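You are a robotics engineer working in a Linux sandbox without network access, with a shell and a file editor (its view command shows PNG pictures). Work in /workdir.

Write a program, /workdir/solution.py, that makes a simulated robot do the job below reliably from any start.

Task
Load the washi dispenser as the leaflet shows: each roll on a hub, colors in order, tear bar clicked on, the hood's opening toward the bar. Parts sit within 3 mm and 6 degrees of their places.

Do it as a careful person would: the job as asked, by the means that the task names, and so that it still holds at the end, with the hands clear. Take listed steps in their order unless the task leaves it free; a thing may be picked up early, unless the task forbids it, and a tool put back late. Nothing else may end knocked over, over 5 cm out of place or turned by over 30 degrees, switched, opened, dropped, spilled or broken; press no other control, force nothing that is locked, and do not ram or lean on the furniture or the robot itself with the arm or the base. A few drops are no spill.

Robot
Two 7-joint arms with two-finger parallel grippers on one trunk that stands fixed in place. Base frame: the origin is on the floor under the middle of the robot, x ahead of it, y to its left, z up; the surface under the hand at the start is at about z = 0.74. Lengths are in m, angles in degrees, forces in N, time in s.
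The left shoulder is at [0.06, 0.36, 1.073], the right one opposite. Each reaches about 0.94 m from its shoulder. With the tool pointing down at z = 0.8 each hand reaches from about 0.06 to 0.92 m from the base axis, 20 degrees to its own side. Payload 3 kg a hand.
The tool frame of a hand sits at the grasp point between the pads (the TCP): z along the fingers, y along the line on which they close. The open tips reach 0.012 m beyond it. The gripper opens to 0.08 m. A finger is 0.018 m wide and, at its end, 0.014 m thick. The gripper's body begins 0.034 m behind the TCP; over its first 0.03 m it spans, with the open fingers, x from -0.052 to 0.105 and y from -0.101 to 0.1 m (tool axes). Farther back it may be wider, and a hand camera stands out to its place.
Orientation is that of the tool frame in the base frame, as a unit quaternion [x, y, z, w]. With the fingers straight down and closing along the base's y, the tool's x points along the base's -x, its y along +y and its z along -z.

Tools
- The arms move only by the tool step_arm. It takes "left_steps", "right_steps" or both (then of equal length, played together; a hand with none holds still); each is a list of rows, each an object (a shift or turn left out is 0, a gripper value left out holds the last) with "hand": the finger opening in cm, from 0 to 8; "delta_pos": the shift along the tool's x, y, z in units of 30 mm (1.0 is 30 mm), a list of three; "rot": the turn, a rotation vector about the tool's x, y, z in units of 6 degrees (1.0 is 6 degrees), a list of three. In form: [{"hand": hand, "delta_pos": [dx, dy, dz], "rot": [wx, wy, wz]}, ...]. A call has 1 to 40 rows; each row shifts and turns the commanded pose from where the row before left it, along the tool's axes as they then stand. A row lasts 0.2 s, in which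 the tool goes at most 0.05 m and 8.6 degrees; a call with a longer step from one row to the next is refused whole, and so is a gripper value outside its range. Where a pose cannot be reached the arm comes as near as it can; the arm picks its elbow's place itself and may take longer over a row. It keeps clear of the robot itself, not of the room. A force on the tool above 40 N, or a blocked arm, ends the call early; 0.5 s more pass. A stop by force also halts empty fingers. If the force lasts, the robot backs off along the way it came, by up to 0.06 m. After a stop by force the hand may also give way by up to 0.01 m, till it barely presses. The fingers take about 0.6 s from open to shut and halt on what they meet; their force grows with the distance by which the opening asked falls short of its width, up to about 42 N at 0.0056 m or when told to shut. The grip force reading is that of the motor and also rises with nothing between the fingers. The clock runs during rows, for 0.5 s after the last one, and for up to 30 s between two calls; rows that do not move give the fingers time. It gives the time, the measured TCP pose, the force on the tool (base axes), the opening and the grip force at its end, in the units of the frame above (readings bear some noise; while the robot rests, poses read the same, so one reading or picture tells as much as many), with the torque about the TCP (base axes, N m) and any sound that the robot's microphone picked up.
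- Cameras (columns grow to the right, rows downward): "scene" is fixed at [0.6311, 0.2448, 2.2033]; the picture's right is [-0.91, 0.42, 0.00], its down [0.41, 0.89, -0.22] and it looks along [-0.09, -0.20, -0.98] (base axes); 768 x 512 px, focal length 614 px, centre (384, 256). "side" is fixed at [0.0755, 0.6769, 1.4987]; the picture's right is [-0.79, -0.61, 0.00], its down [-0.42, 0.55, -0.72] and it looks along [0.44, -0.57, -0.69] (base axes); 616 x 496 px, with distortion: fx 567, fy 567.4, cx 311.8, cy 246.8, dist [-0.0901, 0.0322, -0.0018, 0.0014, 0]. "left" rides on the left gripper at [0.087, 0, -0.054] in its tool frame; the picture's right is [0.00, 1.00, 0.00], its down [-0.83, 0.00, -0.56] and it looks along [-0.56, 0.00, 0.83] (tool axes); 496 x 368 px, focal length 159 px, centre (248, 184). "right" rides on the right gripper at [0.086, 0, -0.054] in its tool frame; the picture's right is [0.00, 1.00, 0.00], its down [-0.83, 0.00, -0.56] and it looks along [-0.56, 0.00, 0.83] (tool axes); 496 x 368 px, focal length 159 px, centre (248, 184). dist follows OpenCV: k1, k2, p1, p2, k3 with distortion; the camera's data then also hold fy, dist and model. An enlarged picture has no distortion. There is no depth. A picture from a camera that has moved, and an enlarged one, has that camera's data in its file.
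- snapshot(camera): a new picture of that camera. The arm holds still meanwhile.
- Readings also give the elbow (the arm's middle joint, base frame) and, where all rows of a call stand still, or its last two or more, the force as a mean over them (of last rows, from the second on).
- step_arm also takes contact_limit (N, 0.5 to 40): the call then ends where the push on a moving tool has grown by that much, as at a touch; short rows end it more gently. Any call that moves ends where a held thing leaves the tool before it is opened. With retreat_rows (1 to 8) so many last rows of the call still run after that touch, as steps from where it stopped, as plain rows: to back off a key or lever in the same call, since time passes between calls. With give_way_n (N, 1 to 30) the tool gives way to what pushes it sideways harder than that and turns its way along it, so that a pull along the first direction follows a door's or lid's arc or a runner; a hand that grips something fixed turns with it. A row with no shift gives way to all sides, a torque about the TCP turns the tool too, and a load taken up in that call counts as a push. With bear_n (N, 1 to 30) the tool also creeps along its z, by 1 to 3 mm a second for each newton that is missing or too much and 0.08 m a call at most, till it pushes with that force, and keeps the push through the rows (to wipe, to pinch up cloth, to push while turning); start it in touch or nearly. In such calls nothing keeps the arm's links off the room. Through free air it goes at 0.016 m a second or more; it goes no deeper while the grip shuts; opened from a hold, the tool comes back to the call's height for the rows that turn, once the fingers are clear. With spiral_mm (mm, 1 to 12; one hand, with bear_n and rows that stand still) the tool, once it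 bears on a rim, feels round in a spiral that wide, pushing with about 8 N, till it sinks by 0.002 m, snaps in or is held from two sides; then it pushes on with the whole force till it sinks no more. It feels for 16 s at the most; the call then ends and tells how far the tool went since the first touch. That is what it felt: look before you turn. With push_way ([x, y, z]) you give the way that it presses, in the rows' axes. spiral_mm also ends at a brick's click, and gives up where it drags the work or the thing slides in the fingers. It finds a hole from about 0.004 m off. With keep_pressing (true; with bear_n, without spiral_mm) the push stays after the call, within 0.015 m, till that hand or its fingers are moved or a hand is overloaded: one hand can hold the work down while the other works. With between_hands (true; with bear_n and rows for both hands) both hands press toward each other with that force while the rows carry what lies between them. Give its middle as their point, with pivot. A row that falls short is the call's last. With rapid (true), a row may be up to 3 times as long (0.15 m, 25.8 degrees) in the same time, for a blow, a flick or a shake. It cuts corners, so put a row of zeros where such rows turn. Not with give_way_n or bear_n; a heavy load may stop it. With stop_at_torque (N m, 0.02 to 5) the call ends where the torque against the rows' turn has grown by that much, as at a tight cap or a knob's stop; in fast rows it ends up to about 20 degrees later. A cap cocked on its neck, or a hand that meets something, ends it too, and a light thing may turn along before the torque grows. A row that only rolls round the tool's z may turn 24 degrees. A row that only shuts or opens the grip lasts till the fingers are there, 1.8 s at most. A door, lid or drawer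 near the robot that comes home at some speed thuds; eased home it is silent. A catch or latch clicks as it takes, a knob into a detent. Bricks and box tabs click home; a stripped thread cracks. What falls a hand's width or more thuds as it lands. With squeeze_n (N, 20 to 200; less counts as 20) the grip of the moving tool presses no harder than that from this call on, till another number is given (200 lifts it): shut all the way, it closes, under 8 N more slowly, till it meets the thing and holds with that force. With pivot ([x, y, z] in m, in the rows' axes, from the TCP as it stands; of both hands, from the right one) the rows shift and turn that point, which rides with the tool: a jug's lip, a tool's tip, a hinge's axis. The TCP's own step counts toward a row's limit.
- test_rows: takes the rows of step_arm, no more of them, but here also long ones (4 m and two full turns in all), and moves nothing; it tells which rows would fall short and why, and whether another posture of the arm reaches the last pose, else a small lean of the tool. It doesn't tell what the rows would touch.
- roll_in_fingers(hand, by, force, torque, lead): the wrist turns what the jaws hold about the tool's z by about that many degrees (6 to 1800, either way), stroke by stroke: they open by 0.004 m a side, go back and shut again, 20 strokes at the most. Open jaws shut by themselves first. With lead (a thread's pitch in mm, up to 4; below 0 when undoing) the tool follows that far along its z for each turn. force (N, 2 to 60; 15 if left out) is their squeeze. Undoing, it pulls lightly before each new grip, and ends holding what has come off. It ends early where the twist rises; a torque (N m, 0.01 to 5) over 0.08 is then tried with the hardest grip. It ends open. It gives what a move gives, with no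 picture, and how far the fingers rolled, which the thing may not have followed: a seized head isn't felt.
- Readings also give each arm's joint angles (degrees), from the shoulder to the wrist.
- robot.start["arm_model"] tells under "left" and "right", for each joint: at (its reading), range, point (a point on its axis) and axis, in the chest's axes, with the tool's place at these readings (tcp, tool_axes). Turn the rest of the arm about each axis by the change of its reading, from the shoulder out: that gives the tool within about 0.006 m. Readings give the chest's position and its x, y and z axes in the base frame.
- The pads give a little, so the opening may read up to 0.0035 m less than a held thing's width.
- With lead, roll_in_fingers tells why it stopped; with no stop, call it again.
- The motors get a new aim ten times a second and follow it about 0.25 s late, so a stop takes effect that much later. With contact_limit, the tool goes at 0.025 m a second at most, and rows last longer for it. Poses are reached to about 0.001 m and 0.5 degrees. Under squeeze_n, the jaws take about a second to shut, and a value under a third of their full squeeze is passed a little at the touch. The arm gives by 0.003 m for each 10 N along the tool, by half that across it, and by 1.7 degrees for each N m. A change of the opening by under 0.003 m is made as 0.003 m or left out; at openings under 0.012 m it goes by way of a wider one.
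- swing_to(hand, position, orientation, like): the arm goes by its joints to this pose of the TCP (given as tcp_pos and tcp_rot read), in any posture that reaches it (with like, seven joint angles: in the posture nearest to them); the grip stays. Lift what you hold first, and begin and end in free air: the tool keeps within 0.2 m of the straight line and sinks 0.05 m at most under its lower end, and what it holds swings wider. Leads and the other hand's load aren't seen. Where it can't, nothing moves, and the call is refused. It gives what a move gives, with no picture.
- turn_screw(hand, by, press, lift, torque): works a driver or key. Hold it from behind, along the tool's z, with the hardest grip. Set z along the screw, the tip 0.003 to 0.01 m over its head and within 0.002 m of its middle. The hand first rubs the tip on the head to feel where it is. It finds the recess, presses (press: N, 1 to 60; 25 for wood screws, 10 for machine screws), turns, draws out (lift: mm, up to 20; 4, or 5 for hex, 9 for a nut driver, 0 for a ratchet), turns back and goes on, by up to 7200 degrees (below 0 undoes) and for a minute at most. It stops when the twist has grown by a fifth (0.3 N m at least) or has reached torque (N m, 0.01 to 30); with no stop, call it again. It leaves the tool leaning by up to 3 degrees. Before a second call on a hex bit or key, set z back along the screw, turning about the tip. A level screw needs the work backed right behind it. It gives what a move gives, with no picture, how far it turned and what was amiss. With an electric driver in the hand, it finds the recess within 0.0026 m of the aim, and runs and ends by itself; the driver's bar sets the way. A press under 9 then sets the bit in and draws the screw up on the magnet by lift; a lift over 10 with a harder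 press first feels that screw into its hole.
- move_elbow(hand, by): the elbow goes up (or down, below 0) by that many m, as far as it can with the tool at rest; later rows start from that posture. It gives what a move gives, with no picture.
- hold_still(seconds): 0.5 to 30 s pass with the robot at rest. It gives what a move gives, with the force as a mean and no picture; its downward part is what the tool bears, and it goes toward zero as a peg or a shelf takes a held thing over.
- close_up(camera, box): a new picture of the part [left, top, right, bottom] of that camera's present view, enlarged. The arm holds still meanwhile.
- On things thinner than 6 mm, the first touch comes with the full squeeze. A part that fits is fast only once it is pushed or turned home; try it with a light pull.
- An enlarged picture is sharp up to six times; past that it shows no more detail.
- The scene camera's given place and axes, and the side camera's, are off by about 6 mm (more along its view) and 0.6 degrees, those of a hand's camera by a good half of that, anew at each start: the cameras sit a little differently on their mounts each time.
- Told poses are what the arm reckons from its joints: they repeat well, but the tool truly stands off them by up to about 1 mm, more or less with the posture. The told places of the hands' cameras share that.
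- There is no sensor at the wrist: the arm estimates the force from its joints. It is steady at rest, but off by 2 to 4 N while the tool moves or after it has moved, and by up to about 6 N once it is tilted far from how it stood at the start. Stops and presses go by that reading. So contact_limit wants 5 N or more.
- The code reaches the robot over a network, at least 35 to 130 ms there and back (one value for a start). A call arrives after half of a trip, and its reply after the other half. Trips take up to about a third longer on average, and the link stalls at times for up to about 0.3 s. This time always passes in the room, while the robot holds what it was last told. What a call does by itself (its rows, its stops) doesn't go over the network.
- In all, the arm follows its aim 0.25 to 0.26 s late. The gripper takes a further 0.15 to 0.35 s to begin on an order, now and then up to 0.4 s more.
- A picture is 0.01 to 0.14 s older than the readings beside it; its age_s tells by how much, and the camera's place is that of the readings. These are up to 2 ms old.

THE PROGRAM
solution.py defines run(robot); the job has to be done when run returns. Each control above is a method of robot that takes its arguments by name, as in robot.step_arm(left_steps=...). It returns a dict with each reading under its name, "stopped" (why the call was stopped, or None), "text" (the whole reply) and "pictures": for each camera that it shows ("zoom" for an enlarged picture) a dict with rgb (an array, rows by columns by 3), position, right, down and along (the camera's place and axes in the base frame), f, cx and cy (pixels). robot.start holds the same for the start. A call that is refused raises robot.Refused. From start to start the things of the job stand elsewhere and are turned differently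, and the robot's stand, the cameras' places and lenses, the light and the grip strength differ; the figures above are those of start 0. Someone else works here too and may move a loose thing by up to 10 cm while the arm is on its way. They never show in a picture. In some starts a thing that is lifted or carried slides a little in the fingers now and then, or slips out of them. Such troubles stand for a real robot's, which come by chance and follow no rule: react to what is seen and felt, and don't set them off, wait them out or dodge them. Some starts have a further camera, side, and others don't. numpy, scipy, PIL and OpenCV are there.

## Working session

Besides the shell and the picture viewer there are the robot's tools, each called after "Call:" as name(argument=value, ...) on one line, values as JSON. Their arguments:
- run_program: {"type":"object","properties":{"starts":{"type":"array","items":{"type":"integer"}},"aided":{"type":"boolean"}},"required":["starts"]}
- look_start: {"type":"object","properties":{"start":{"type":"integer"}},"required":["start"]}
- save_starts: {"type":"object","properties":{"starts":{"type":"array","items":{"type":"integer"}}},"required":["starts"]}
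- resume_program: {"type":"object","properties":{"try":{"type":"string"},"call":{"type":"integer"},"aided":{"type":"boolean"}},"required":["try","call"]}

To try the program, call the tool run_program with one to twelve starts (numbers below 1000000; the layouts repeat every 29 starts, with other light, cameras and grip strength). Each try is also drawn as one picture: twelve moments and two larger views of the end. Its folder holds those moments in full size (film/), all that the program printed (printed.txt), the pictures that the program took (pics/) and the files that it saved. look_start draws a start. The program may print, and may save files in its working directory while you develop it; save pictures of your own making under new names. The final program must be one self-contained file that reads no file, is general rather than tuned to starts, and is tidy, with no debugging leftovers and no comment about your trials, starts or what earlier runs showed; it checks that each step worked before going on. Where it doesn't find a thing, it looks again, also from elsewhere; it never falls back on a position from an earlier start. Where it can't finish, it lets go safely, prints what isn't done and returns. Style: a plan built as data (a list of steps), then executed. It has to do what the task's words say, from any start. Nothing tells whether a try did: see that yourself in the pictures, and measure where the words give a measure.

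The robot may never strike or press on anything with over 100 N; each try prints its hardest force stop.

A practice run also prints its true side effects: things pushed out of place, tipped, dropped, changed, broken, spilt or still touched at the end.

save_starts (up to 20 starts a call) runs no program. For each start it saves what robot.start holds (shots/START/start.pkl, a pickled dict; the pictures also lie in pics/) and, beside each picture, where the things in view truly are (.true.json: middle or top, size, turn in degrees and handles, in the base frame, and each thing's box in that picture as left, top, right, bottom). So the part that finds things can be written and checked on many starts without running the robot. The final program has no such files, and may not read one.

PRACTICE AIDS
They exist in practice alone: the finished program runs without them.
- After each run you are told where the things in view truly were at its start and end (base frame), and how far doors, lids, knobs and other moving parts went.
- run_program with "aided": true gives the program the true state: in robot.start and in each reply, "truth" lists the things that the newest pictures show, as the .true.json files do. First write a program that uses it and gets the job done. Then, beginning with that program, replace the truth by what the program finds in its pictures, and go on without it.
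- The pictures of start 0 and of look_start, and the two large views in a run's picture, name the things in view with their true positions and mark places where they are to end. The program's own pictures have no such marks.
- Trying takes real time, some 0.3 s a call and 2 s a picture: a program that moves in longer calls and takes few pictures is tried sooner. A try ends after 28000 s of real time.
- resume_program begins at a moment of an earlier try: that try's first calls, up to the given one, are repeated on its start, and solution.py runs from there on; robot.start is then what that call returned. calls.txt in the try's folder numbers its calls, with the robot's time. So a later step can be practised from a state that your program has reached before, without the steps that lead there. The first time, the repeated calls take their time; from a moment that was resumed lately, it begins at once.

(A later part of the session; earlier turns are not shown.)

```bash
cd /workdir; ls; wc -l src/* dev/*; cat dev/build.sh; cat dev/dbg.py
```

```text
dev
dump.py
mont.py
pics
runs
shots
solution.py
src
start0
   125 src/a_geometry.py
   211 src/b_shapes.py
   295 src/c_vision.py
   143 src/d_arm.py
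    92 src/e_parts.py
   181 src/f_bench.py
   234 src/g_finding.py
   220 src/h_handling.py
   217 src/i_job.py
  1718 dev/_all.py
    77 dev/base.py
    31 dev/basem.py
     4 dev/build.sh
    67 dev/cal.pkl
    23 dev/cal.py
    61 dev/collect.py
    18 dev/data.py
    81 dev/dbg.py
    63 dev/dims.py
     2 dev/exp.sh
    88 dev/fitdev.py
     4 dev/fix.pkl
    17 dev/lib.py
     1 dev/p3.pkl
    33 dev/parts.py
    28 dev/util.py
    22 dev/views.py
  4056 total
#!/bin/sh
cd /workdir
if [ "$1" = final ]; then cat src/[a-z]_*.py > solution.py; else cat src/[a-z]_*.py dev/dbg.py > solution.py; fi
python -c "import ast;ast.parse(open('solution.py').read())" && wc -l solution.py


# ================================================================ development harness
import pickle, sys, time, traceback
_LOG, _VIEWS, _S = open('log.txt', 'w'), [], dict(depth=0, truth=[], t=0.0, calls=0)
_NAMES = {id(v): k for k, v in list(globals().items()) if isinstance(v, (Shape,))}
_SOL = {id(v.solids): k for k, v in list(globals().items()) if isinstance(v, Shape)}
def log(*a):
    print(f"{_S['t']:5.0f} c{_S['calls']:<3} v{len(_VIEWS):<3}", ' ' * _S['depth'], *a, file=_LOG, flush=True)
def _f(x, n=1): return '(' + ','.join(f'{v:.{n}f}' for v in np.ravel(x)) + ')'
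def vs_truth(part):
    if part.pose is None: return f'{part.name}: none'
    key = {ROLLS: 'roll', HUBS: 'hub', BARS: 'bar', HOODS: 'hood', BASES: 'base'}[part.kind]
    m = apply(part.pose, part.kind.shape.middle)
    s = f'{part.name} {_NAMES[id(part.shape)]} {_f(m, 3)} t{tilt(part.pose):.0f}' + ('' if part.shape.turned else f' y{heading(part.pose):.1f}')
    T = [t for t in _S['truth'] if key in t['name']]
    if T:
        t = min(T, key=lambda t: np.linalg.norm(t['centre'] - m))
        s += f" err{_f((m - t['centre']) * 1000)} T{t['tilt']:.0f}" + ('' if part.shape.turned else f" Y{t['yaw']}")
    return s
class _Robot:
    def __init__(s, r): s._r = r; s.start = r.start; s.Refused = r.Refused
    def __getattr__(s, n):
        def call(**k):
            rep = getattr(s._r, n)(**k); _S['calls'] += 1
            _S['t'] = rep.get('time_s', _S['t'])
            if n == 'close_up': _S['truth'] = rep.get('truth', []); _S['pic'] = rep['pictures']['zoom']
            if n == 'test_rows' and 'every row is in reach' not in rep['text']: log('test_rows:', rep['text'][:160].replace('\n', ' '))
            if rep.get('stopped'): log('STOP', rep['stopped'][:150])
            for line in rep.get('text', '').split('\n'):
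                if 'heard' in line: log('SOUND', line[:100])
            return rep
        return call
_look = Arm.look
def _look2(self, points=None, blockers=()):
    v = _look(self, points, blockers); p = _S['pic']
    v.rec = dict(side=self.side, tool=self.pose, width=self.width, corr=self.correction, truth=_S['truth'], fits={},
                 who=[f.name for f in traceback.extract_stack()[-7:-1] if f.name not in ('w', 'look', '<listcomp>', '<lambda>', 'execute')][-2:],
                 blockers=[(_SOL[id(s)], q) for s, q in blockers if id(s) in _SOL], load=self.load and (_NAMES[id(self.load.shape)], self.load.pose),
                 jpg=cv2.imencode('.jpg', p['rgb'][..., :3], [1, 97])[1], cam={k: p[k] for k in p if k != 'rgb'})
    _VIEWS.append(v.rec); return v
Arm.look = _look2
_refine = refine
def refine(shape, views, pose, belief, reach=2 * MM):
    f = _refine(shape, views, pose, belief, reach)
    for v in views:
        if hasattr(v, 'rec'):
            old = v.rec['fits'].get(_NAMES[id(shape)])
            if old is None or f.evidence > old[2]: v.rec['fits'][_NAMES[id(shape)]] = tuple(f)
    return f
def _shares(n=1): return ' '.join(f'{k}:{f[1]:.2f}' for r in _VIEWS[-n:] for k, f in r['fits'].items())
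def _wrap(name, after=None, owner=None):
    fn = getattr(owner, name) if owner else globals()[name]
    def w(*a, **k):
        if after is None: log('>', name, *[x.name for x in a if isinstance(x, Part)], *[x.side for x in a if isinstance(x, Arm)])
        _S['depth'] += 1; t = time.process_time()
        try: r = fn(*a, **k)
        except Trouble as e:
            log('!', name, e, _shares()); raise
        finally: _S['depth'] -= 1
        if after: log(name, after(r, *a), *([f'[{time.process_time() - t:.0f}s]'] if time.process_time() - t > 3 else []))
        return r
    setattr(owner, name, w) if owner else globals().__setitem__(name, w)
for _n in 'insert_hub hang_roll click_bar put_hood_on ferry hand_over set_down withdraw turn_bar_over empty_hands'.split(): _wrap(_n)
def _tool(p): return f"{_f(p[:3, 3], 3)} yaw{heading(p @ FINGERS_DOWN):.0f} lean{angle(p[:3, 2], -UP):.0f}"
_wrap('survey', lambda r, b, *a: ''.join('\n        ' + vs_truth(p) + (f' h{p.seen_hue:.0f}' if p.kind is ROLLS else '') for p in b.parts if p.pose is not None))
_wrap('read_leaflet', lambda r, b: f'{_shares(2)} {_f([x.hue for x in b.rolls], 0)}')
_wrap('calibrate_camera', lambda r, b, a: f'{a.side} {_shares(4)} {_f(change_between(np.eye(4), a.correction) * 1000)} {vs_truth(b.base)}')
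_wrap('inspect', lambda r, b, a, p, *x: f'{_shares()} {vs_truth(p)}')
_wrap('examine', lambda r, b, a, p: f'{_shares(1)} {vs_truth(p)} ' + (_f([hem_shows(v, p.pose, s) for s in (-1, 1) for v in r], 2) if p.kind is HOODS else f'holes {holes_show(r, p.pose):.2f}'))
_wrap('measure_load', lambda r, b, a, *x: f'{_shares()} w{a.width * 1000:.1f} held{_f(inverse(a.grasp)[:3, 3] * 1000)} ax{_f(np.degrees(a.grasp[2, :3]), 0)} {vs_truth(a.load)}')
_wrap('line_up', lambda r, b, a, f, *x: f'{_shares()} {_f(r[:3, 3], 4)} {vs_truth(f)}')
_wrap('confirm_mounted', lambda r, b, a, p: f'{_shares()} {vs_truth(p)}')
_wrap('choose', lambda r, *a: 'none' if r is None else f'{r.part.name} {r.arm.side} cost {r.cost:.1f} {_tool(r.part.pose @ r.spin @ r.grasp)}', Bench)
_wrap('feel', lambda r, a, *x: f'short {r * 1000:.1f}', Arm)
_run = run
def run(robot):
    try: _run(_Robot(robot))
    except Exception: log(traceback.format_exc()); print(traceback.format_exc()[-600:])
    finally:
        log('END cpu', round(time.process_time())); pickle.dump(_VIEWS, open('views.pkl', 'wb'))
```

```bash
cd /workdir; cat src/a_geometry.py src/b_shapes.py src/c_vision.py
```

```text
"""Loads the washi dispenser as its leaflet shows.

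Every part is found by fitting the edges of its known shape to the pictures of the two hand
cameras. Each roll gets its hub while it lies flat, is passed to the other hand to stand it
on edge, and is lowered into its bay; the tear bar and the hood follow.
Poses are 4 x 4 matrices in the robot's base frame, in metres; shapes are given in millimetres.
"""
import collections
import dataclasses
import functools
import itertools

import cv2
import numpy as np
from numpy.lib.stride_tricks import sliding_window_view
from scipy.ndimage import median_filter
from scipy.optimize import linear_sum_assignment
from scipy.spatial import ConvexHull
from scipy.spatial.transform import Rotation

MM = 0.001
TABLE_Z = 0.74
BOARD_Z = TABLE_Z + 9 * MM
UP = np.array([0.0, 0.0, 1.0])


class Trouble(Exception):
    """An action did not work out; the step is tried again after a new look."""


# ---------------------------------------------------------------- poses

def shift(x=0.0, y=0.0, z=0.0):
    pose = np.eye(4)
    pose[:3, 3] = x, y, z
    return pose


def spin(vector):
    """The turn by a rotation vector in radians."""
    pose = np.eye(4)
    pose[:3, :3] = Rotation.from_rotvec(vector).as_matrix()
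    return pose


def turn(axis, degrees):
    return spin(np.radians(degrees) * np.eye(3)['xyz'.index(axis)])


def turns(axis, *degrees):
    return np.array([turn(axis, a) for a in degrees])


def inverse(pose):
    return np.linalg.inv(pose)


def apply(pose, points):
    """Points carried by one pose, or by each pose of a stack."""
    points = np.asarray(points, float)
    origin = pose[..., :3, 3] if points.ndim == 1 else pose[..., None, :3, 3]
    return points @ np.swapaxes(pose[..., :3, :3], -1, -2) + origin


def unit(vectors):
    return vectors / np.maximum(np.linalg.norm(vectors, axis=-1, keepdims=True), 1e-12)


def wrap(degrees):
    return (degrees + 180) % 360 - 180


def ramp(values, low, high):
    return np.clip((values - low) / (high - low), 0, 1)


def angle(a, b):
    return np.degrees(np.arccos(np.clip(np.sum(unit(a) * unit(b), axis=-1), -1, 1)))


def swing(a, b):
    """The shortest turn that takes direction a to direction b."""
    return spin(unit(np.cross(a, b)) * np.radians(angle(a, b)))


def apart(a, b):
    """Distance and angle between two poses."""
    turned = Rotation.from_matrix(a[:3, :3].T @ b[:3, :3]).magnitude()
    return np.linalg.norm(a[:3, 3] - b[:3, 3]), np.degrees(turned)


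def moved(pose, change):
    """The pose shifted, and turned about its own origin, by six numbers in base axes."""
    result = spin(change[3:]) @ pose
    result[:3, 3] = pose[:3, 3] + change[:3]
    return result


def change_between(pose, goal):
    turned = Rotation.from_matrix(goal[:3, :3] @ pose[:3, :3].T).as_rotvec()
    return np.concatenate([goal[:3, 3] - pose[:3, 3], turned])


def heading(pose):
    return np.degrees(np.arctan2(pose[1, 0], pose[0, 0]))


def tilt(poses):
    return angle(poses[..., :3, 2], UP)


def on_board(pose):
    return shift(*pose[:2, 3], BOARD_Z) @ turn('z', heading(pose))


def raised(pose, height):
    return shift(z=height) @ pose


FINGERS_DOWN = turn('y', 180)


def tool_at(position, yaw=0.0, pitch=0.0):
    """Fingers down with the camera looking along yaw; a pitch above zero lifts the camera."""
    return shift(*position) @ turn('z', yaw) @ turn('y', pitch) @ FINGERS_DOWN


# ---------------------------------------------------------------- shapes

def box(xs, ys, zs):
    return np.array(list(itertools.product(xs, ys, zs)), float)


def both(value):
    return -value, value


def ring(radius, z, x=0.0, y=0.0, sides=40):
    a = np.linspace(0, 2 * np.pi, sides + 1)
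    return np.column_stack([x + radius * np.cos(a), y + radius * np.sin(a), np.full_like(a, z)])


def lathe(*profile, **place):
    """Corners of a turned solid, from (radius, z) pairs."""
    return np.vstack([ring(radius, z, **place)[1:] for radius, z in profile])


def frame(xs, ys, z):
    return box(xs, ys, [z])[[0, 1, 3, 2, 0]]


def edges_of(corners):
    """The edges of a convex solid: both ends and the normals of the two faces that meet there."""
    hull = ConvexHull(corners)
    for i, (triangle, neighbours) in enumerate(zip(hull.simplices, hull.neighbors)):
        for k, j in enumerate(neighbours):
            first, second = hull.equations[i, :3], hull.equations[j, :3]
            if j > i and first @ second < 0.9999:
                yield (*corners[np.delete(triangle, k)], first, second)


class Solids:
    """A union of convex solids, kept as the planes of their faces and as probes along their edges."""

    def __init__(self, solids):
        faces = [np.unique(ConvexHull(corners * MM).equations.round(6), axis=0) for corners in solids]
        self.starts = np.cumsum([0] + [len(planes) for planes in faces[:-1]])
        self.normals, self.offsets = np.vstack(faces)[:, :3], np.vstack(faces)[:, 3]
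        self.corners = np.vstack(solids) * MM
        self.probes = np.vstack([self.corners] + [np.linspace(a, b, 2 + int(np.linalg.norm(b - a) / 7))[1:-1] * MM
                                                  for corners in solids for a, b, _, _ in edges_of(corners)])
        self.low, self.high = self.corners.min(axis=0), self.corners.max(axis=0)
        self.middle = (self.low + self.high) / 2
        self.radius = np.linalg.norm(self.corners - self.middle, axis=1).max()

    def distance(self, points):
        """A lower bound of each point's distance; below zero inside."""
        return np.maximum.reduceat(points @ self.normals.T + self.offsets, self.starts, axis=-1).min(axis=-1)

    def gap(self, other, placed):
        """The distance to other solids that are placed so in the frame of these."""
        rough = np.linalg.norm(apply(placed, other.middle) - self.middle) - self.radius - other.radius
        if rough > 0.035:
            return rough
        return min(self.distance(apply(placed, other.probes)).min(),
                   other.distance(apply(inverse(placed), self.probes)).min())

    def hide(self, points, eye):
        """Tells which points a solid hides from the eye."""
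        hidden, ways, way = np.zeros(len(points), bool), unit(points - eye), self.middle - eye
        near = np.linalg.norm(np.cross(ways, way), axis=1) < self.radius
        at_point = points[near] @ self.normals.T + self.offsets + 0.15 * MM
        at_eye = self.normals @ eye + self.offsets + 0.15 * MM
        rate = at_eye - at_point
        crossing = -at_point / np.where(rate == 0, 1e-12, rate)
        enters = np.maximum.reduceat(np.where(rate < 0, crossing, 0), self.starts, axis=-1)
        leaves = np.minimum.reduceat(np.where(rate >= 0, crossing, 2), self.starts, axis=-1)
        hidden[near] = ((enters < leaves) & (leaves < 1)).any(axis=-1)
        return hidden


class Shape:
    """What a thing looks like (points along its edges) and the room it takes (its bulk)."""

    def __init__(self, solids, marks=(), bulk=None, step=2.5, turned=False):
        self.turned = turned
        self.solids = Solids(solids)
        self.bulk = Solids(bulk or solids)
        self.middle, self.radius = self.bulk.middle, self.bulk.radius
        edges = [edge for corners in solids for edge in edges_of(corners)]
        edges += [(a, b, np.zeros(3), np.zeros(3)) for line in marks for a, b in zip(line, line[1:])]
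        samples, due = [], 0.0
        for a, b, first, second in edges:
            due += min(np.linalg.norm(np.subtract(b, a)) / step, 30)
            count, due = int(due), due % 1
            samples += [[np.add(a, np.subtract(b, a) * (i + 0.5) / count) * MM,
                         unit(np.subtract(b, a, dtype=float)), first, second] for i in range(count)]
        samples = np.array(samples)
        points, _, first, second = np.swapaxes(samples, 0, 1)
        inside = [self.solids.distance(points + 0.1 * MM * way) < -0.01 * MM
                  for way in (first + second, first - second, second - first)]
        seam = ~inside[0] & (inside[1] | inside[2]) & (np.sum(first * second, axis=1) < 0.5)
        self.points, self.tangents, self.first, self.second = np.swapaxes(samples[~seam], 0, 1)
        self.sharp = np.sum(self.first * self.second, axis=1) < 0.7

    def surroundings(self, pose, margin):
        """The corners of a box that leaves this margin around the shape."""
        return apply(pose, box(*zip(self.bulk.low - margin, self.bulk.high + margin)))

    def outline(self, eye):
        """The edge points that can be seen from a place in the shape's own frame."""
        facing = [np.sum((eye - self.points) * normals, axis=1) >= 0 for normals in (self.first, self.second)]
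        index = np.flatnonzero(np.where(self.sharp, facing[0] | facing[1], facing[0] != facing[1]))
        return index[~self.solids.hide(self.points[index], eye)]


BAY_PITCH, AXLE_Y, AXLE_Z, BAY_COUNT = 32.55, 8.2, 39.5, 5
PEG_X, RAIL_Y, RAIL_Z, PLATE_Z = 72.1, -37.0, 25.5, 11.0


def base_shape():
    """Origin under the plate's middle, x along the row of bays, the tear bar's rail toward -y."""
    plate = box(both(96.9), both(45), (0, PLATE_Z))
    rail = box(both(81.9), np.add(RAIL_Y, both(5.8)), (PLATE_Z, RAIL_Z))
    horn = [(3.5, PLATE_Z), (18.0, PLATE_Z), (13.15, 44.8), (11.05, 48.8), (6.0, 48.8), (3.5, 44.8)]
    slot = np.add(AXLE_Y, both(3.5))
    posts = []
    for x in (np.arange(BAY_COUNT + 1) - BAY_COUNT / 2) * BAY_PITCH:
        xs = np.add(x, both(5.33))
        posts += [np.vstack([box(xs, [AXLE_Y + side * y], [z]) for y, z in horn]) for side in both(1)]
        posts += [box(xs, slot, (PLATE_Z, 36.5)), box(np.add(x, both(0.95)), slot, (36.5, 45.7))]
    lugs = [box((side * 79.5, side * 86.7), np.add(AXLE_Y, both(26.1)), (PLATE_Z, 18.6)) for side in both(1)]
    pegs = [lathe((2.5, RAIL_Z), (2.5, 31.7), (1.4, 33.7), x=x, y=RAIL_Y, sides=12) for x in both(PEG_X)]
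    return Shape([plate, rail] + posts + lugs + pegs, bulk=[plate, rail, np.vstack(posts)] + pegs, step=3.0)


def hub_solids(lift=0.0):
    """Origin in the hub's middle, z along its axle toward the flange."""
    profiles = [[(17.55, 8.5), (17.55, 10.05)], [(13.4, -8), (14.57, -6.4), (14.57, 8.5)],
                [(5.1, -10), (5.1, -8)], [(2.3, -14.5), (3, -13.7), (3, 13.7), (2.3, 14.5)]]
    return [lathe(*profile) + [0, 0, lift] for profile in profiles]


def roll_shape(hub_lift=None):
    """A roll about its middle, bare or with a hub whose middle lies that far above its own."""
    tape = lathe((23.05, -8.05), (23.05, 8.05))
    bulk = [lathe((23.5, -8), (23.5, 8), sides=12)]
    marks = [ring(radius, z) for radius in (14.9, 16.5) for z in both(8.05)]
    if hub_lift is None:
        return Shape([tape], marks, bulk, step=1.5, turned=True)
    return Shape([tape] + hub_solids(hub_lift), marks, bulk + [HUB_BULK + [0, 0, hub_lift]], step=1.5, turned=True)


def bar_shape():
    """Origin under the bar's middle, x along it."""
    body = box(both(82), both(6), (0, 9))
    ridge = np.vstack([box(both(66.2), both(3), [9]), box(both(66.2), [0], [12.3])])
    return Shape([body, ridge], [ring(2.95, z, x, sides=16) for x in both(PEG_X) for z in (0, 9)], step=0.6)


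HOOD_X, HOOD_Y, HOOD_Z, HOOD_TOP = 90.5, 30.0, 57.0, 72.5


def hood_shape():
    """Origin under the hood's middle, x along it, the opening toward -y. Only its handle is opaque."""
    x, y, z = HOOD_X, HOOD_Y, HOOD_Z
    handle = box(both(21.4), both(5.9), (z, HOOD_TOP))
    hem = [(78, -y, 0), (x, -y, 0), (x, y, 0), (-x, y, 0), (-x, -y, 0), (-78, -y, 0),
           (-78, -y, 33.8), (78, -y, 33.8), (78, -y, 0)]
    corners = [box([a], [b], (0, z)) for a in both(x) for b in both(y)]
    return Shape([handle], [frame(both(x), both(y), z), hem] + corners,
                 [handle, box(both(x), both(y), (0, z))], step=1.5)


BOARD_X, BOARD_Y = 380.0, 150.0


def board_shape():
    """Origin in the middle of the board's top, x toward the robot's right, with its nests and rests."""
    slab = box(both(BOARD_X), both(BOARD_Y), (-9, 0))
    nests = [box(np.add(x, both(15)), np.add(y, both(15)), (0, 9))
             for x, y in ((164, -96), (240, -96), (316, -96), (202, -26), (278, -26))]
    rests = [box(np.add(x, both(4.5)), np.add(80, both(20.5)), (0, 8)) for x in (201, 291)]
    return Shape([slab] + nests + rests, [frame(both(375), both(145), 0)], nests + rests, step=8.0)


def leaflet_shape():
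    """Origin in the middle of the sheet's foot, x to the right, y up the sheet, z toward the reader."""
    sheet = box(both(210), (0, 297), (-1, 0))
    marks = [frame(both(200), (8, 269), 0), frame(both(200), (94.5, 181.5), 0)[1:], box([0], (8, 269), [0]),
             frame((26.5, 174), (11.5, 79.5), 0)] + [box([x], (94.5, 269), [0]) for x in both(100)]
    stand = np.vstack([sheet, box(both(210), [100], [-175])])
    return Shape([sheet], marks, [stand], step=6.0)


@functools.lru_cache(maxsize=None)
def finger_solids(opening_mm):
    """Both fingers in the tool frame."""
    inner = opening_mm / 2
    sections = ((9, 14, 12), (9, 14.5, -5), (10.5, 25, -21), (10.5, 26, -34))
    return Solids([np.vstack([box(both(x), (side * inner, side * (inner + y)), [z]) for x, y, z in pair])
                   for side in both(1) for pair in (sections[:2], sections[1:])])


def palm_solids():
    """The rest of the gripper in the tool frame: its body, cable box, camera and wrist."""
    body, cable_box = box(both(23), both(103), (-34, -100)), box((-52, -20), both(16), (-45, -80))
    camera = np.vstack([box([x], both(23), [z]) for x, z in ((95, -47), (108, -68), (80, -95), (20, -100), (20, -75))])
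    return Solids([body, cable_box, camera, lathe((46, -105), (55, -230), sides=12)])


PALM = palm_solids()
HUB_BULK = lathe((2.3, -14.5), (14.6, -7), (17.6, 8.5), (17.6, 10), (2.3, 14.5), sides=12)
HUB = Shape(hub_solids(), bulk=[HUB_BULK], step=1.5, turned=True)
ROLL, ROLL_ON_HUB, ROLL_WITH_HUB_UP = roll_shape(), roll_shape(-0.5), roll_shape(6.5)
BASE, BAR, HOOD, BOARD, LEAFLET = base_shape(), bar_shape(), hood_shape(), board_shape(), leaflet_shape()


# ---------------------------------------------------------------- fitting shapes to pictures

DIRECTIONS, PIXEL_NOISE = 8, 2.5
Fit = collections.namedtuple('Fit', 'pose share evidence')


def gradients(image, blur):
    smooth = cv2.GaussianBlur(np.float32(image), (0, 0), blur)
    return [cv2.Sobel(smooth, cv2.CV_32F, 1 - axis, axis, scale=1 / 8) for axis in (0, 1)]


def noise_floor(gx, gy):
    """The gradient at which an edge begins to stand out of the grain."""
    return max(2.5 * np.median(np.sqrt(np.sum(gx * gx + gy * gy, axis=-1))), 1.5)


def sample(image, pixels):
    x, y = np.float32(pixels[..., 0] - 0.5), np.float32(pixels[..., 1] - 0.5)
    return cv2.remap(image, x, y, cv2.INTER_LINEAR, borderMode=cv2.BORDER_REPLICATE)


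class View:
    """A picture with the pose of its camera and the (solids, pose) pairs that may stand in its way."""

    def __init__(self, picture, correction, blockers=()):
        self.rgb = np.float32(picture['rgb'][..., :3])
        self.size = np.array(self.rgb.shape[1::-1], float)
        self.focal, self.centre = picture['f'], np.array([picture['cx'], picture['cy']])
        told = shift(*picture['position'])
        axes = np.transpose([picture['right'], picture['down'], picture['along']])
        told[:3, :3] = Rotation.from_matrix(axes).as_matrix()
        self.pose = told @ correction
        self.eye = self.pose[:3, 3]
        self.blockers = list(blockers)
        self.gx, self.gy = gradients(self.rgb, 0.8)
        self.floor = noise_floor(self.gx, self.gy)

    def project(self, points):
        local = apply(inverse(self.pose), points)
        return self.centre + self.focal * local[..., :2] / np.maximum(local[..., 2:], 1e-3)

    def sees(self, points, blockers=()):
        pixels = self.project(points)
        seen = np.all((pixels > 3) & (pixels < self.size - 3), axis=-1)
        for solids, pose in self.blockers + list(blockers):
            back = inverse(pose)
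            seen &= ~solids.hide(apply(back, points), apply(back, self.eye))
        return seen

    def colours(self, points):
        return sample(self.rgb, self.project(points)[None])[0]

    def edges_near(self, points, tangents, reach):
        """For points of a model: the nearest like edge in the picture, its normal and its strength."""
        pixels = self.project(points)
        along = unit(self.project(points + 1e-4 * tangents) - pixels)
        normals = along @ [[0, 1], [-1, 0]]
        spread = np.clip(reach * self.focal / np.linalg.norm(points - self.eye, axis=1), 1.5, 16)[:, None]
        widest = int(1.5 * spread.max()) + 1
        steps = np.arange(-widest, widest + 1)
        probes = pixels[:, None] + steps[:, None] * normals[:, None]
        gx, gy = sample(self.gx, probes), sample(self.gy, probes)
        across, aslant = (np.linalg.norm(gx * way[:, :1, None] + gy * way[:, 1:, None], axis=-1)
                          for way in (np.float32(normals), np.float32(along)))
        before, here, after = across[:, :-2], across[:, 1:-1], across[:, 2:]
        strength = here ** 2 / (here ** 2 + 6 * aslant[:, 1:-1] ** 2 + self.floor ** 2)
        strength *= (here >= before) & (here > after)
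        offsets = steps[1:-1] + np.clip(0.5 * (before - after) / np.minimum(before - 2 * here + after, -1e-6), -1, 1)
        best = np.argmax(strength * here ** 0.25 * np.exp(-0.5 * (offsets / spread) ** 2), axis=1)
        rows = np.arange(len(points))
        return pixels + offsets[rows, best, None] * normals, normals, strength[rows, best]

    def match(self, points, tangents, reach):
        """For each point: the pixels it lies off its edge, their growth with its shift, and how well it agrees."""
        if len(points) == 0:
            return np.zeros(0), np.zeros((0, 3)), np.zeros(0)
        found, normals, strength = self.edges_near(points, tangents, reach)
        misfit = np.sum((self.project(points) - found) * normals, axis=1)
        local = apply(inverse(self.pose), points)
        depth = np.maximum(local[:, 2:], 1e-3)
        slope = np.column_stack([normals, -np.sum(normals * local[:, :2] / depth, axis=1)]) * self.focal / depth
        allowed = np.maximum(0.5 * reach * np.linalg.norm(slope, axis=1), 0.7)
        return misfit, slope @ self.pose[:3, :3].T, strength / (1 + (misfit / allowed) ** 2) ** 2


class Chart:
    """A square of a picture as if seen from straight above, true for things at its centre's height."""

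    def __init__(self, view, centre, half, cell):
        self.view, self.centre, self.cell = view, np.array(centre, float), cell
        self.count = int(half / cell)
        size = 2 * self.count + 1
        fine = (np.stack(np.meshgrid(*[np.arange(2 * size)] * 2), axis=-1) - 0.5) / 2
        self.rgb = cv2.resize(sample(view.rgb, view.project(self.places(fine))), (size, size),
                              interpolation=cv2.INTER_AREA)
        self.points = self.places(np.stack(np.meshgrid(*[np.arange(size)] * 2), axis=-1))
        pixels = view.project(self.points)
        self.shown = np.all((pixels > 2) & (pixels < view.size - 2), axis=-1)

    def places(self, cells):
        flat = (cells - self.count) * self.cell
        return self.centre + np.concatenate([flat, 0 * flat[..., :1]], axis=-1)

    def cells(self, points):
        eye = self.view.eye
        stretch = (self.centre[2] - eye[2]) / np.minimum(points[..., 2:] - eye[2], -1e-3)
        return (eye + (points - eye) * stretch - self.centre)[..., :2] / self.cell + self.count

    def edge_maps(self):
        """For each direction, how near and how clear an edge of that direction is."""
        gx, gy = gradients(self.rgb, 0.6)
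        floor = noise_floor(gx[self.shown], gy[self.shown]) if self.shown.any() else 1
        maps = []
        for a in np.arange(DIRECTIONS) * np.pi / DIRECTIONS:
            along, across = (np.sum((gx * np.cos(b) + gy * np.sin(b)) ** 2, axis=-1) for b in (a, a + np.pi / 2))
            strength = np.float32(across / (across + 6 * along + 4 * floor ** 2) * self.shown)
            maps.append(cv2.GaussianBlur(strength, (0, 0), 0.8))
        return np.array(maps)

    def votes(self, windows, shape, pose):
        """How well the shape's edges match the chart's, for each shift of the pose over its level."""
        index = shape.outline(apply(inverse(pose), self.view.eye))
        total, span = len(index), windows.shape[-1] // 2
        index = index[np.linspace(0, total - 1, min(total, 200)).astype(int)]
        points = apply(pose, shape.points[index])
        cells = self.cells(points)
        way = self.cells(points + 1e-4 * shape.tangents[index] @ pose[:3, :3].T) - cells
        direction = np.round(np.arctan2(way[:, 1], way[:, 0]) / np.pi * DIRECTIONS).astype(int) % DIRECTIONS
        x, y = np.clip(np.round(cells).astype(int) - span, 0, windows.shape[1] - 1).T
        return windows[direction, y, x].sum(axis=0) * np.sqrt(total) / max(len(index), 1)


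def slide(shape, views, guesses, reach, count):
    """Slides each guessed pose over its level, by up to the reach; gives the best matches."""
    cell = max(np.clip(shape.radius / 90, 0.6 * MM, 4 * MM), reach / 70)
    middles = apply(np.array(guesses), shape.middle)
    centre, span = middles.mean(axis=0), int(reach / cell)
    half = reach + 1.4 * shape.radius + np.abs(middles - centre).max() + 5 * cell
    charts = [Chart(view, centre, half, cell) for view in views]
    windows = [sliding_window_view(chart.edge_maps(), (2 * span + 1,) * 2, axis=(1, 2)) for chart in charts]
    matches = []
    for pose in guesses:
        votes = sum(chart.votes(window, shape, pose) for chart, window in zip(charts, windows))
        row, column = np.unravel_index(np.argmax(votes), votes.shape)
        matches.append((votes[row, column], shift((column - span) * cell, (row - span) * cell) @ pose))
    return [pose for _, pose in sorted(matches, key=lambda match: -match[0])[:count]]


def stiffness(millimetres, degrees, axes=np.eye(4)):
    """The weight of a belief about a pose, from how far it may be off along and about the given axes."""
    spread = np.concatenate([np.broadcast_to(millimetres, 3) * MM, np.radians(np.broadcast_to(degrees, 3))])
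    turned = np.kron(np.eye(2), axes[:3, :3])
    return turned @ np.diag(spread ** -2.0) @ turned.T


FLAT, LOOSE = stiffness((50, 50, 0.3), (0.1, 0.1, 20)), stiffness((30, 30, 5), 8)


def refine(shape, views, pose, belief, reach=2 * MM):
    """Draws a pose onto the edges in the views."""
    start, agreement = pose, []
    for width in np.concatenate([np.geomspace(reach, 0.8 * MM, 7), [0.8 * MM] * 3]):
        normal, pull, agreement = belief.copy(), belief @ change_between(pose, start), []
        for view in views:
            index = shape.outline(apply(inverse(pose), view.eye))
            index = index[view.sees(apply(pose, shape.points[index]))]
            points = apply(pose, shape.points[index])
            misfit, slope, agrees = view.match(points, shape.tangents[index] @ pose[:3, :3].T, width)
            jacobian = np.hstack([slope, np.cross(points - pose[:3, 3], slope)])
            weighted = jacobian.T * agrees / PIXEL_NOISE ** 2
            normal += weighted @ jacobian
            pull -= weighted @ misfit
            agreement.extend(agrees)
        pose = moved(pose, 1.3 * np.linalg.solve(normal, pull))
    return Fit(pose, np.sum(agreement) / max(len(agreement), 60), np.sum(np.subtract(agreement, 0.15)))


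def strongest(fits):
    return max(fits, key=lambda fit: fit.evidence)


def best_fit(shape, views, guesses, reach, belief=LOOSE, tries=4):
    """The best pose of a shape within reach of the guessed ones."""
    return strongest(refine(shape, views, pose, belief, max(2 * MM, shape.radius / 35))
                     for pose in slide(shape, views, guesses, reach, tries))


def search(shape, views, pose, millimetres, degrees, axes=None):
    """The best pose within so much of a rough one (degrees about its own or other axes): widely, then closely."""
    axes = pose if axes is None else axes
    draws = np.random.default_rng(0).uniform(-1, 1, (120, 4))
    belief, fits, around = stiffness(millimetres, np.multiply(degrees, 0.6), axes), [], pose
    for scale in (1.0, 0.4):
        middle = shift(*apply(around, shape.middle))
        turns = scale * np.radians(degrees) * draws[:, 1:] @ axes[:3, :3].T
        guesses = [raised(middle @ spin(vector) @ inverse(middle) @ around, scale * millimetres * MM * height)
                   for height, vector in zip(draws[:, 0], turns)]
        fits.append(best_fit(shape, views, [around] + guesses, (3 + scale * millimetres) * MM, belief))
        around = fits[0].pose
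    fit = strongest(fits)
    if shape.turned:
        fit.pose[:3, :3] = (swing(pose[:3, 2], fit.pose[:3, 2]) @ pose)[:3, :3]
    return fit


def calibrate(sightings):
    """How a camera sits on its mount, from (camera pose, seen pose) pairs of one thing lying on the board."""
    flat = on_board(sightings[0][1])
    normal, pull, weight = np.zeros((12, 12)), np.zeros(12), stiffness(0.3, 0.15)
    normal[:6, :6], normal[6:, 6:] = FLAT, stiffness((2.5, 2.5, 4), 0.3)
    for camera, seen in sightings:
        jacobian = np.hstack([np.eye(6), -np.kron(np.eye(2), camera[:3, :3])])
        jacobian[:3, 9:] = -np.cross(camera[:3, :3].T, seen[:3, 3] - camera[:3, 3]).T
        normal += jacobian.T @ weight @ jacobian
        pull += jacobian.T @ weight @ change_between(flat, seen)
    change = np.linalg.solve(normal, pull)
    return moved(np.eye(4), change[6:]), moved(flat, change[:6])


# ---------------------------------------------------------------- colours

def table_colour(chart):
    """The colour of the table, which is the bright part of the chart."""
    colours = chart.rgb[chart.shown]
    light = colours.sum(axis=1)
    return np.median(colours[light >= np.percentile(light, 60)], axis=0)


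def mintness(rgb):
    red, green, blue = np.moveaxis(rgb, -1, 0)
    return ramp((green - red) / (green + 0.2), 0.05, 0.2) * ramp(green / (blue + 0.05), 0.7, 0.85)


def vividness(rgb):
    return cv2.dilate(ramp(np.ptp(rgb, axis=-1), 0.38, 0.6), np.ones((5, 5)))


def whiteness(rgb):
    return ramp(rgb.min(axis=-1), 0.4, 0.8) * (0.4 + 0.6 * ramp(rgb[..., 2] - 0.5 * rgb[..., 0], 0.5, 0.7))


def oddness(rgb):
    """How much a spot that isn't wood differs from what lies around it, both ways."""
    gaps = [np.linalg.norm(rgb - median_filter(rgb, size), axis=-1) for size in ((55, 1, 1), (1, 55, 1))]
    return ramp(np.minimum(*gaps), 0.04, 0.25) * ramp(rgb[..., 2] / (rgb[..., 0] + 0.01), 0.75, 0.9)


def hue(colours):
    """The hue, in degrees, of the more vivid half of these colours."""
    vivid = np.ptp(colours, axis=1)
    red, green, blue = np.median(colours[vivid >= np.median(vivid)], axis=0)
    return np.degrees(np.arctan2(np.sqrt(3) * (green - blue), 2 * red - green - blue))


def spots(chart, likeness, allowed, length, width, count):
    """Where a patch of this size stands out most in a likeness map: (strength, place) each."""
    headings = np.arange(0, 180, 5 if length > 2 * width else 180)
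    reach = int((length + width + 24) * MM / chart.cell / 2)
    x, y = np.meshgrid(*[np.arange(-reach, reach + 1) * chart.cell / MM] * 2)
    responses = []
    for a in np.radians(headings):
        beyond = np.maximum(np.abs(x * np.cos(a) + y * np.sin(a)) - length / 2,
                            np.abs(y * np.cos(a) - x * np.sin(a)) - width / 2)
        inner, outer = beyond < 0, (beyond > 3) & (beyond < 11)
        responses.append(cv2.filter2D(np.float32(likeness), -1, inner / inner.sum() - 0.7 * outer / outer.sum()))
    strength, found = np.max(responses, axis=0) * allowed, []
    for _ in range(count):
        cell = np.unravel_index(np.argmax(strength), strength.shape)
        found.append((strength[cell], chart.points[cell]))
        strength = strength * (np.linalg.norm(chart.points - chart.points[cell], axis=-1) > 0.028)
    return found


def holes_show(views, pose):
    """How clearly the tear bar's dark holes show on the face that this pose has on top."""
    z = 9 if pose[2, 2] > 0 else 0
    contrasts = []
    for view, x in itertools.product(views, both(PEG_X)):
        def brightness(radius, dx, dy):
            return np.median(view.colours(apply(pose, ring(radius, z, x + dx, dy, sides=8) * MM)))

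        if view.sees(apply(pose, ring(5, z, x, sides=4) * MM)).all():
            contrasts.append(max(1 - brightness(1, dx, dy) / max(brightness(4.4, dx, dy), 1)
                                 for dx, dy in itertools.product(range(-3, 4), range(-1, 2))))
    return np.median(contrasts) if contrasts else 0


def hem_shows(view, pose, side):
    """How clearly the hood's long wall on this side shows a lower edge."""
    points = apply(pose, box(np.linspace(-68, 68, 60), [side * HOOD_Y], [0]) * MM)
    points = points[view.sees(points)]
    agrees = view.match(points, np.tile(pose[:3, 0], (len(points), 1)), 2.5 * MM)[2]
    return agrees.mean() if len(agrees) > 20 else np.nan
```

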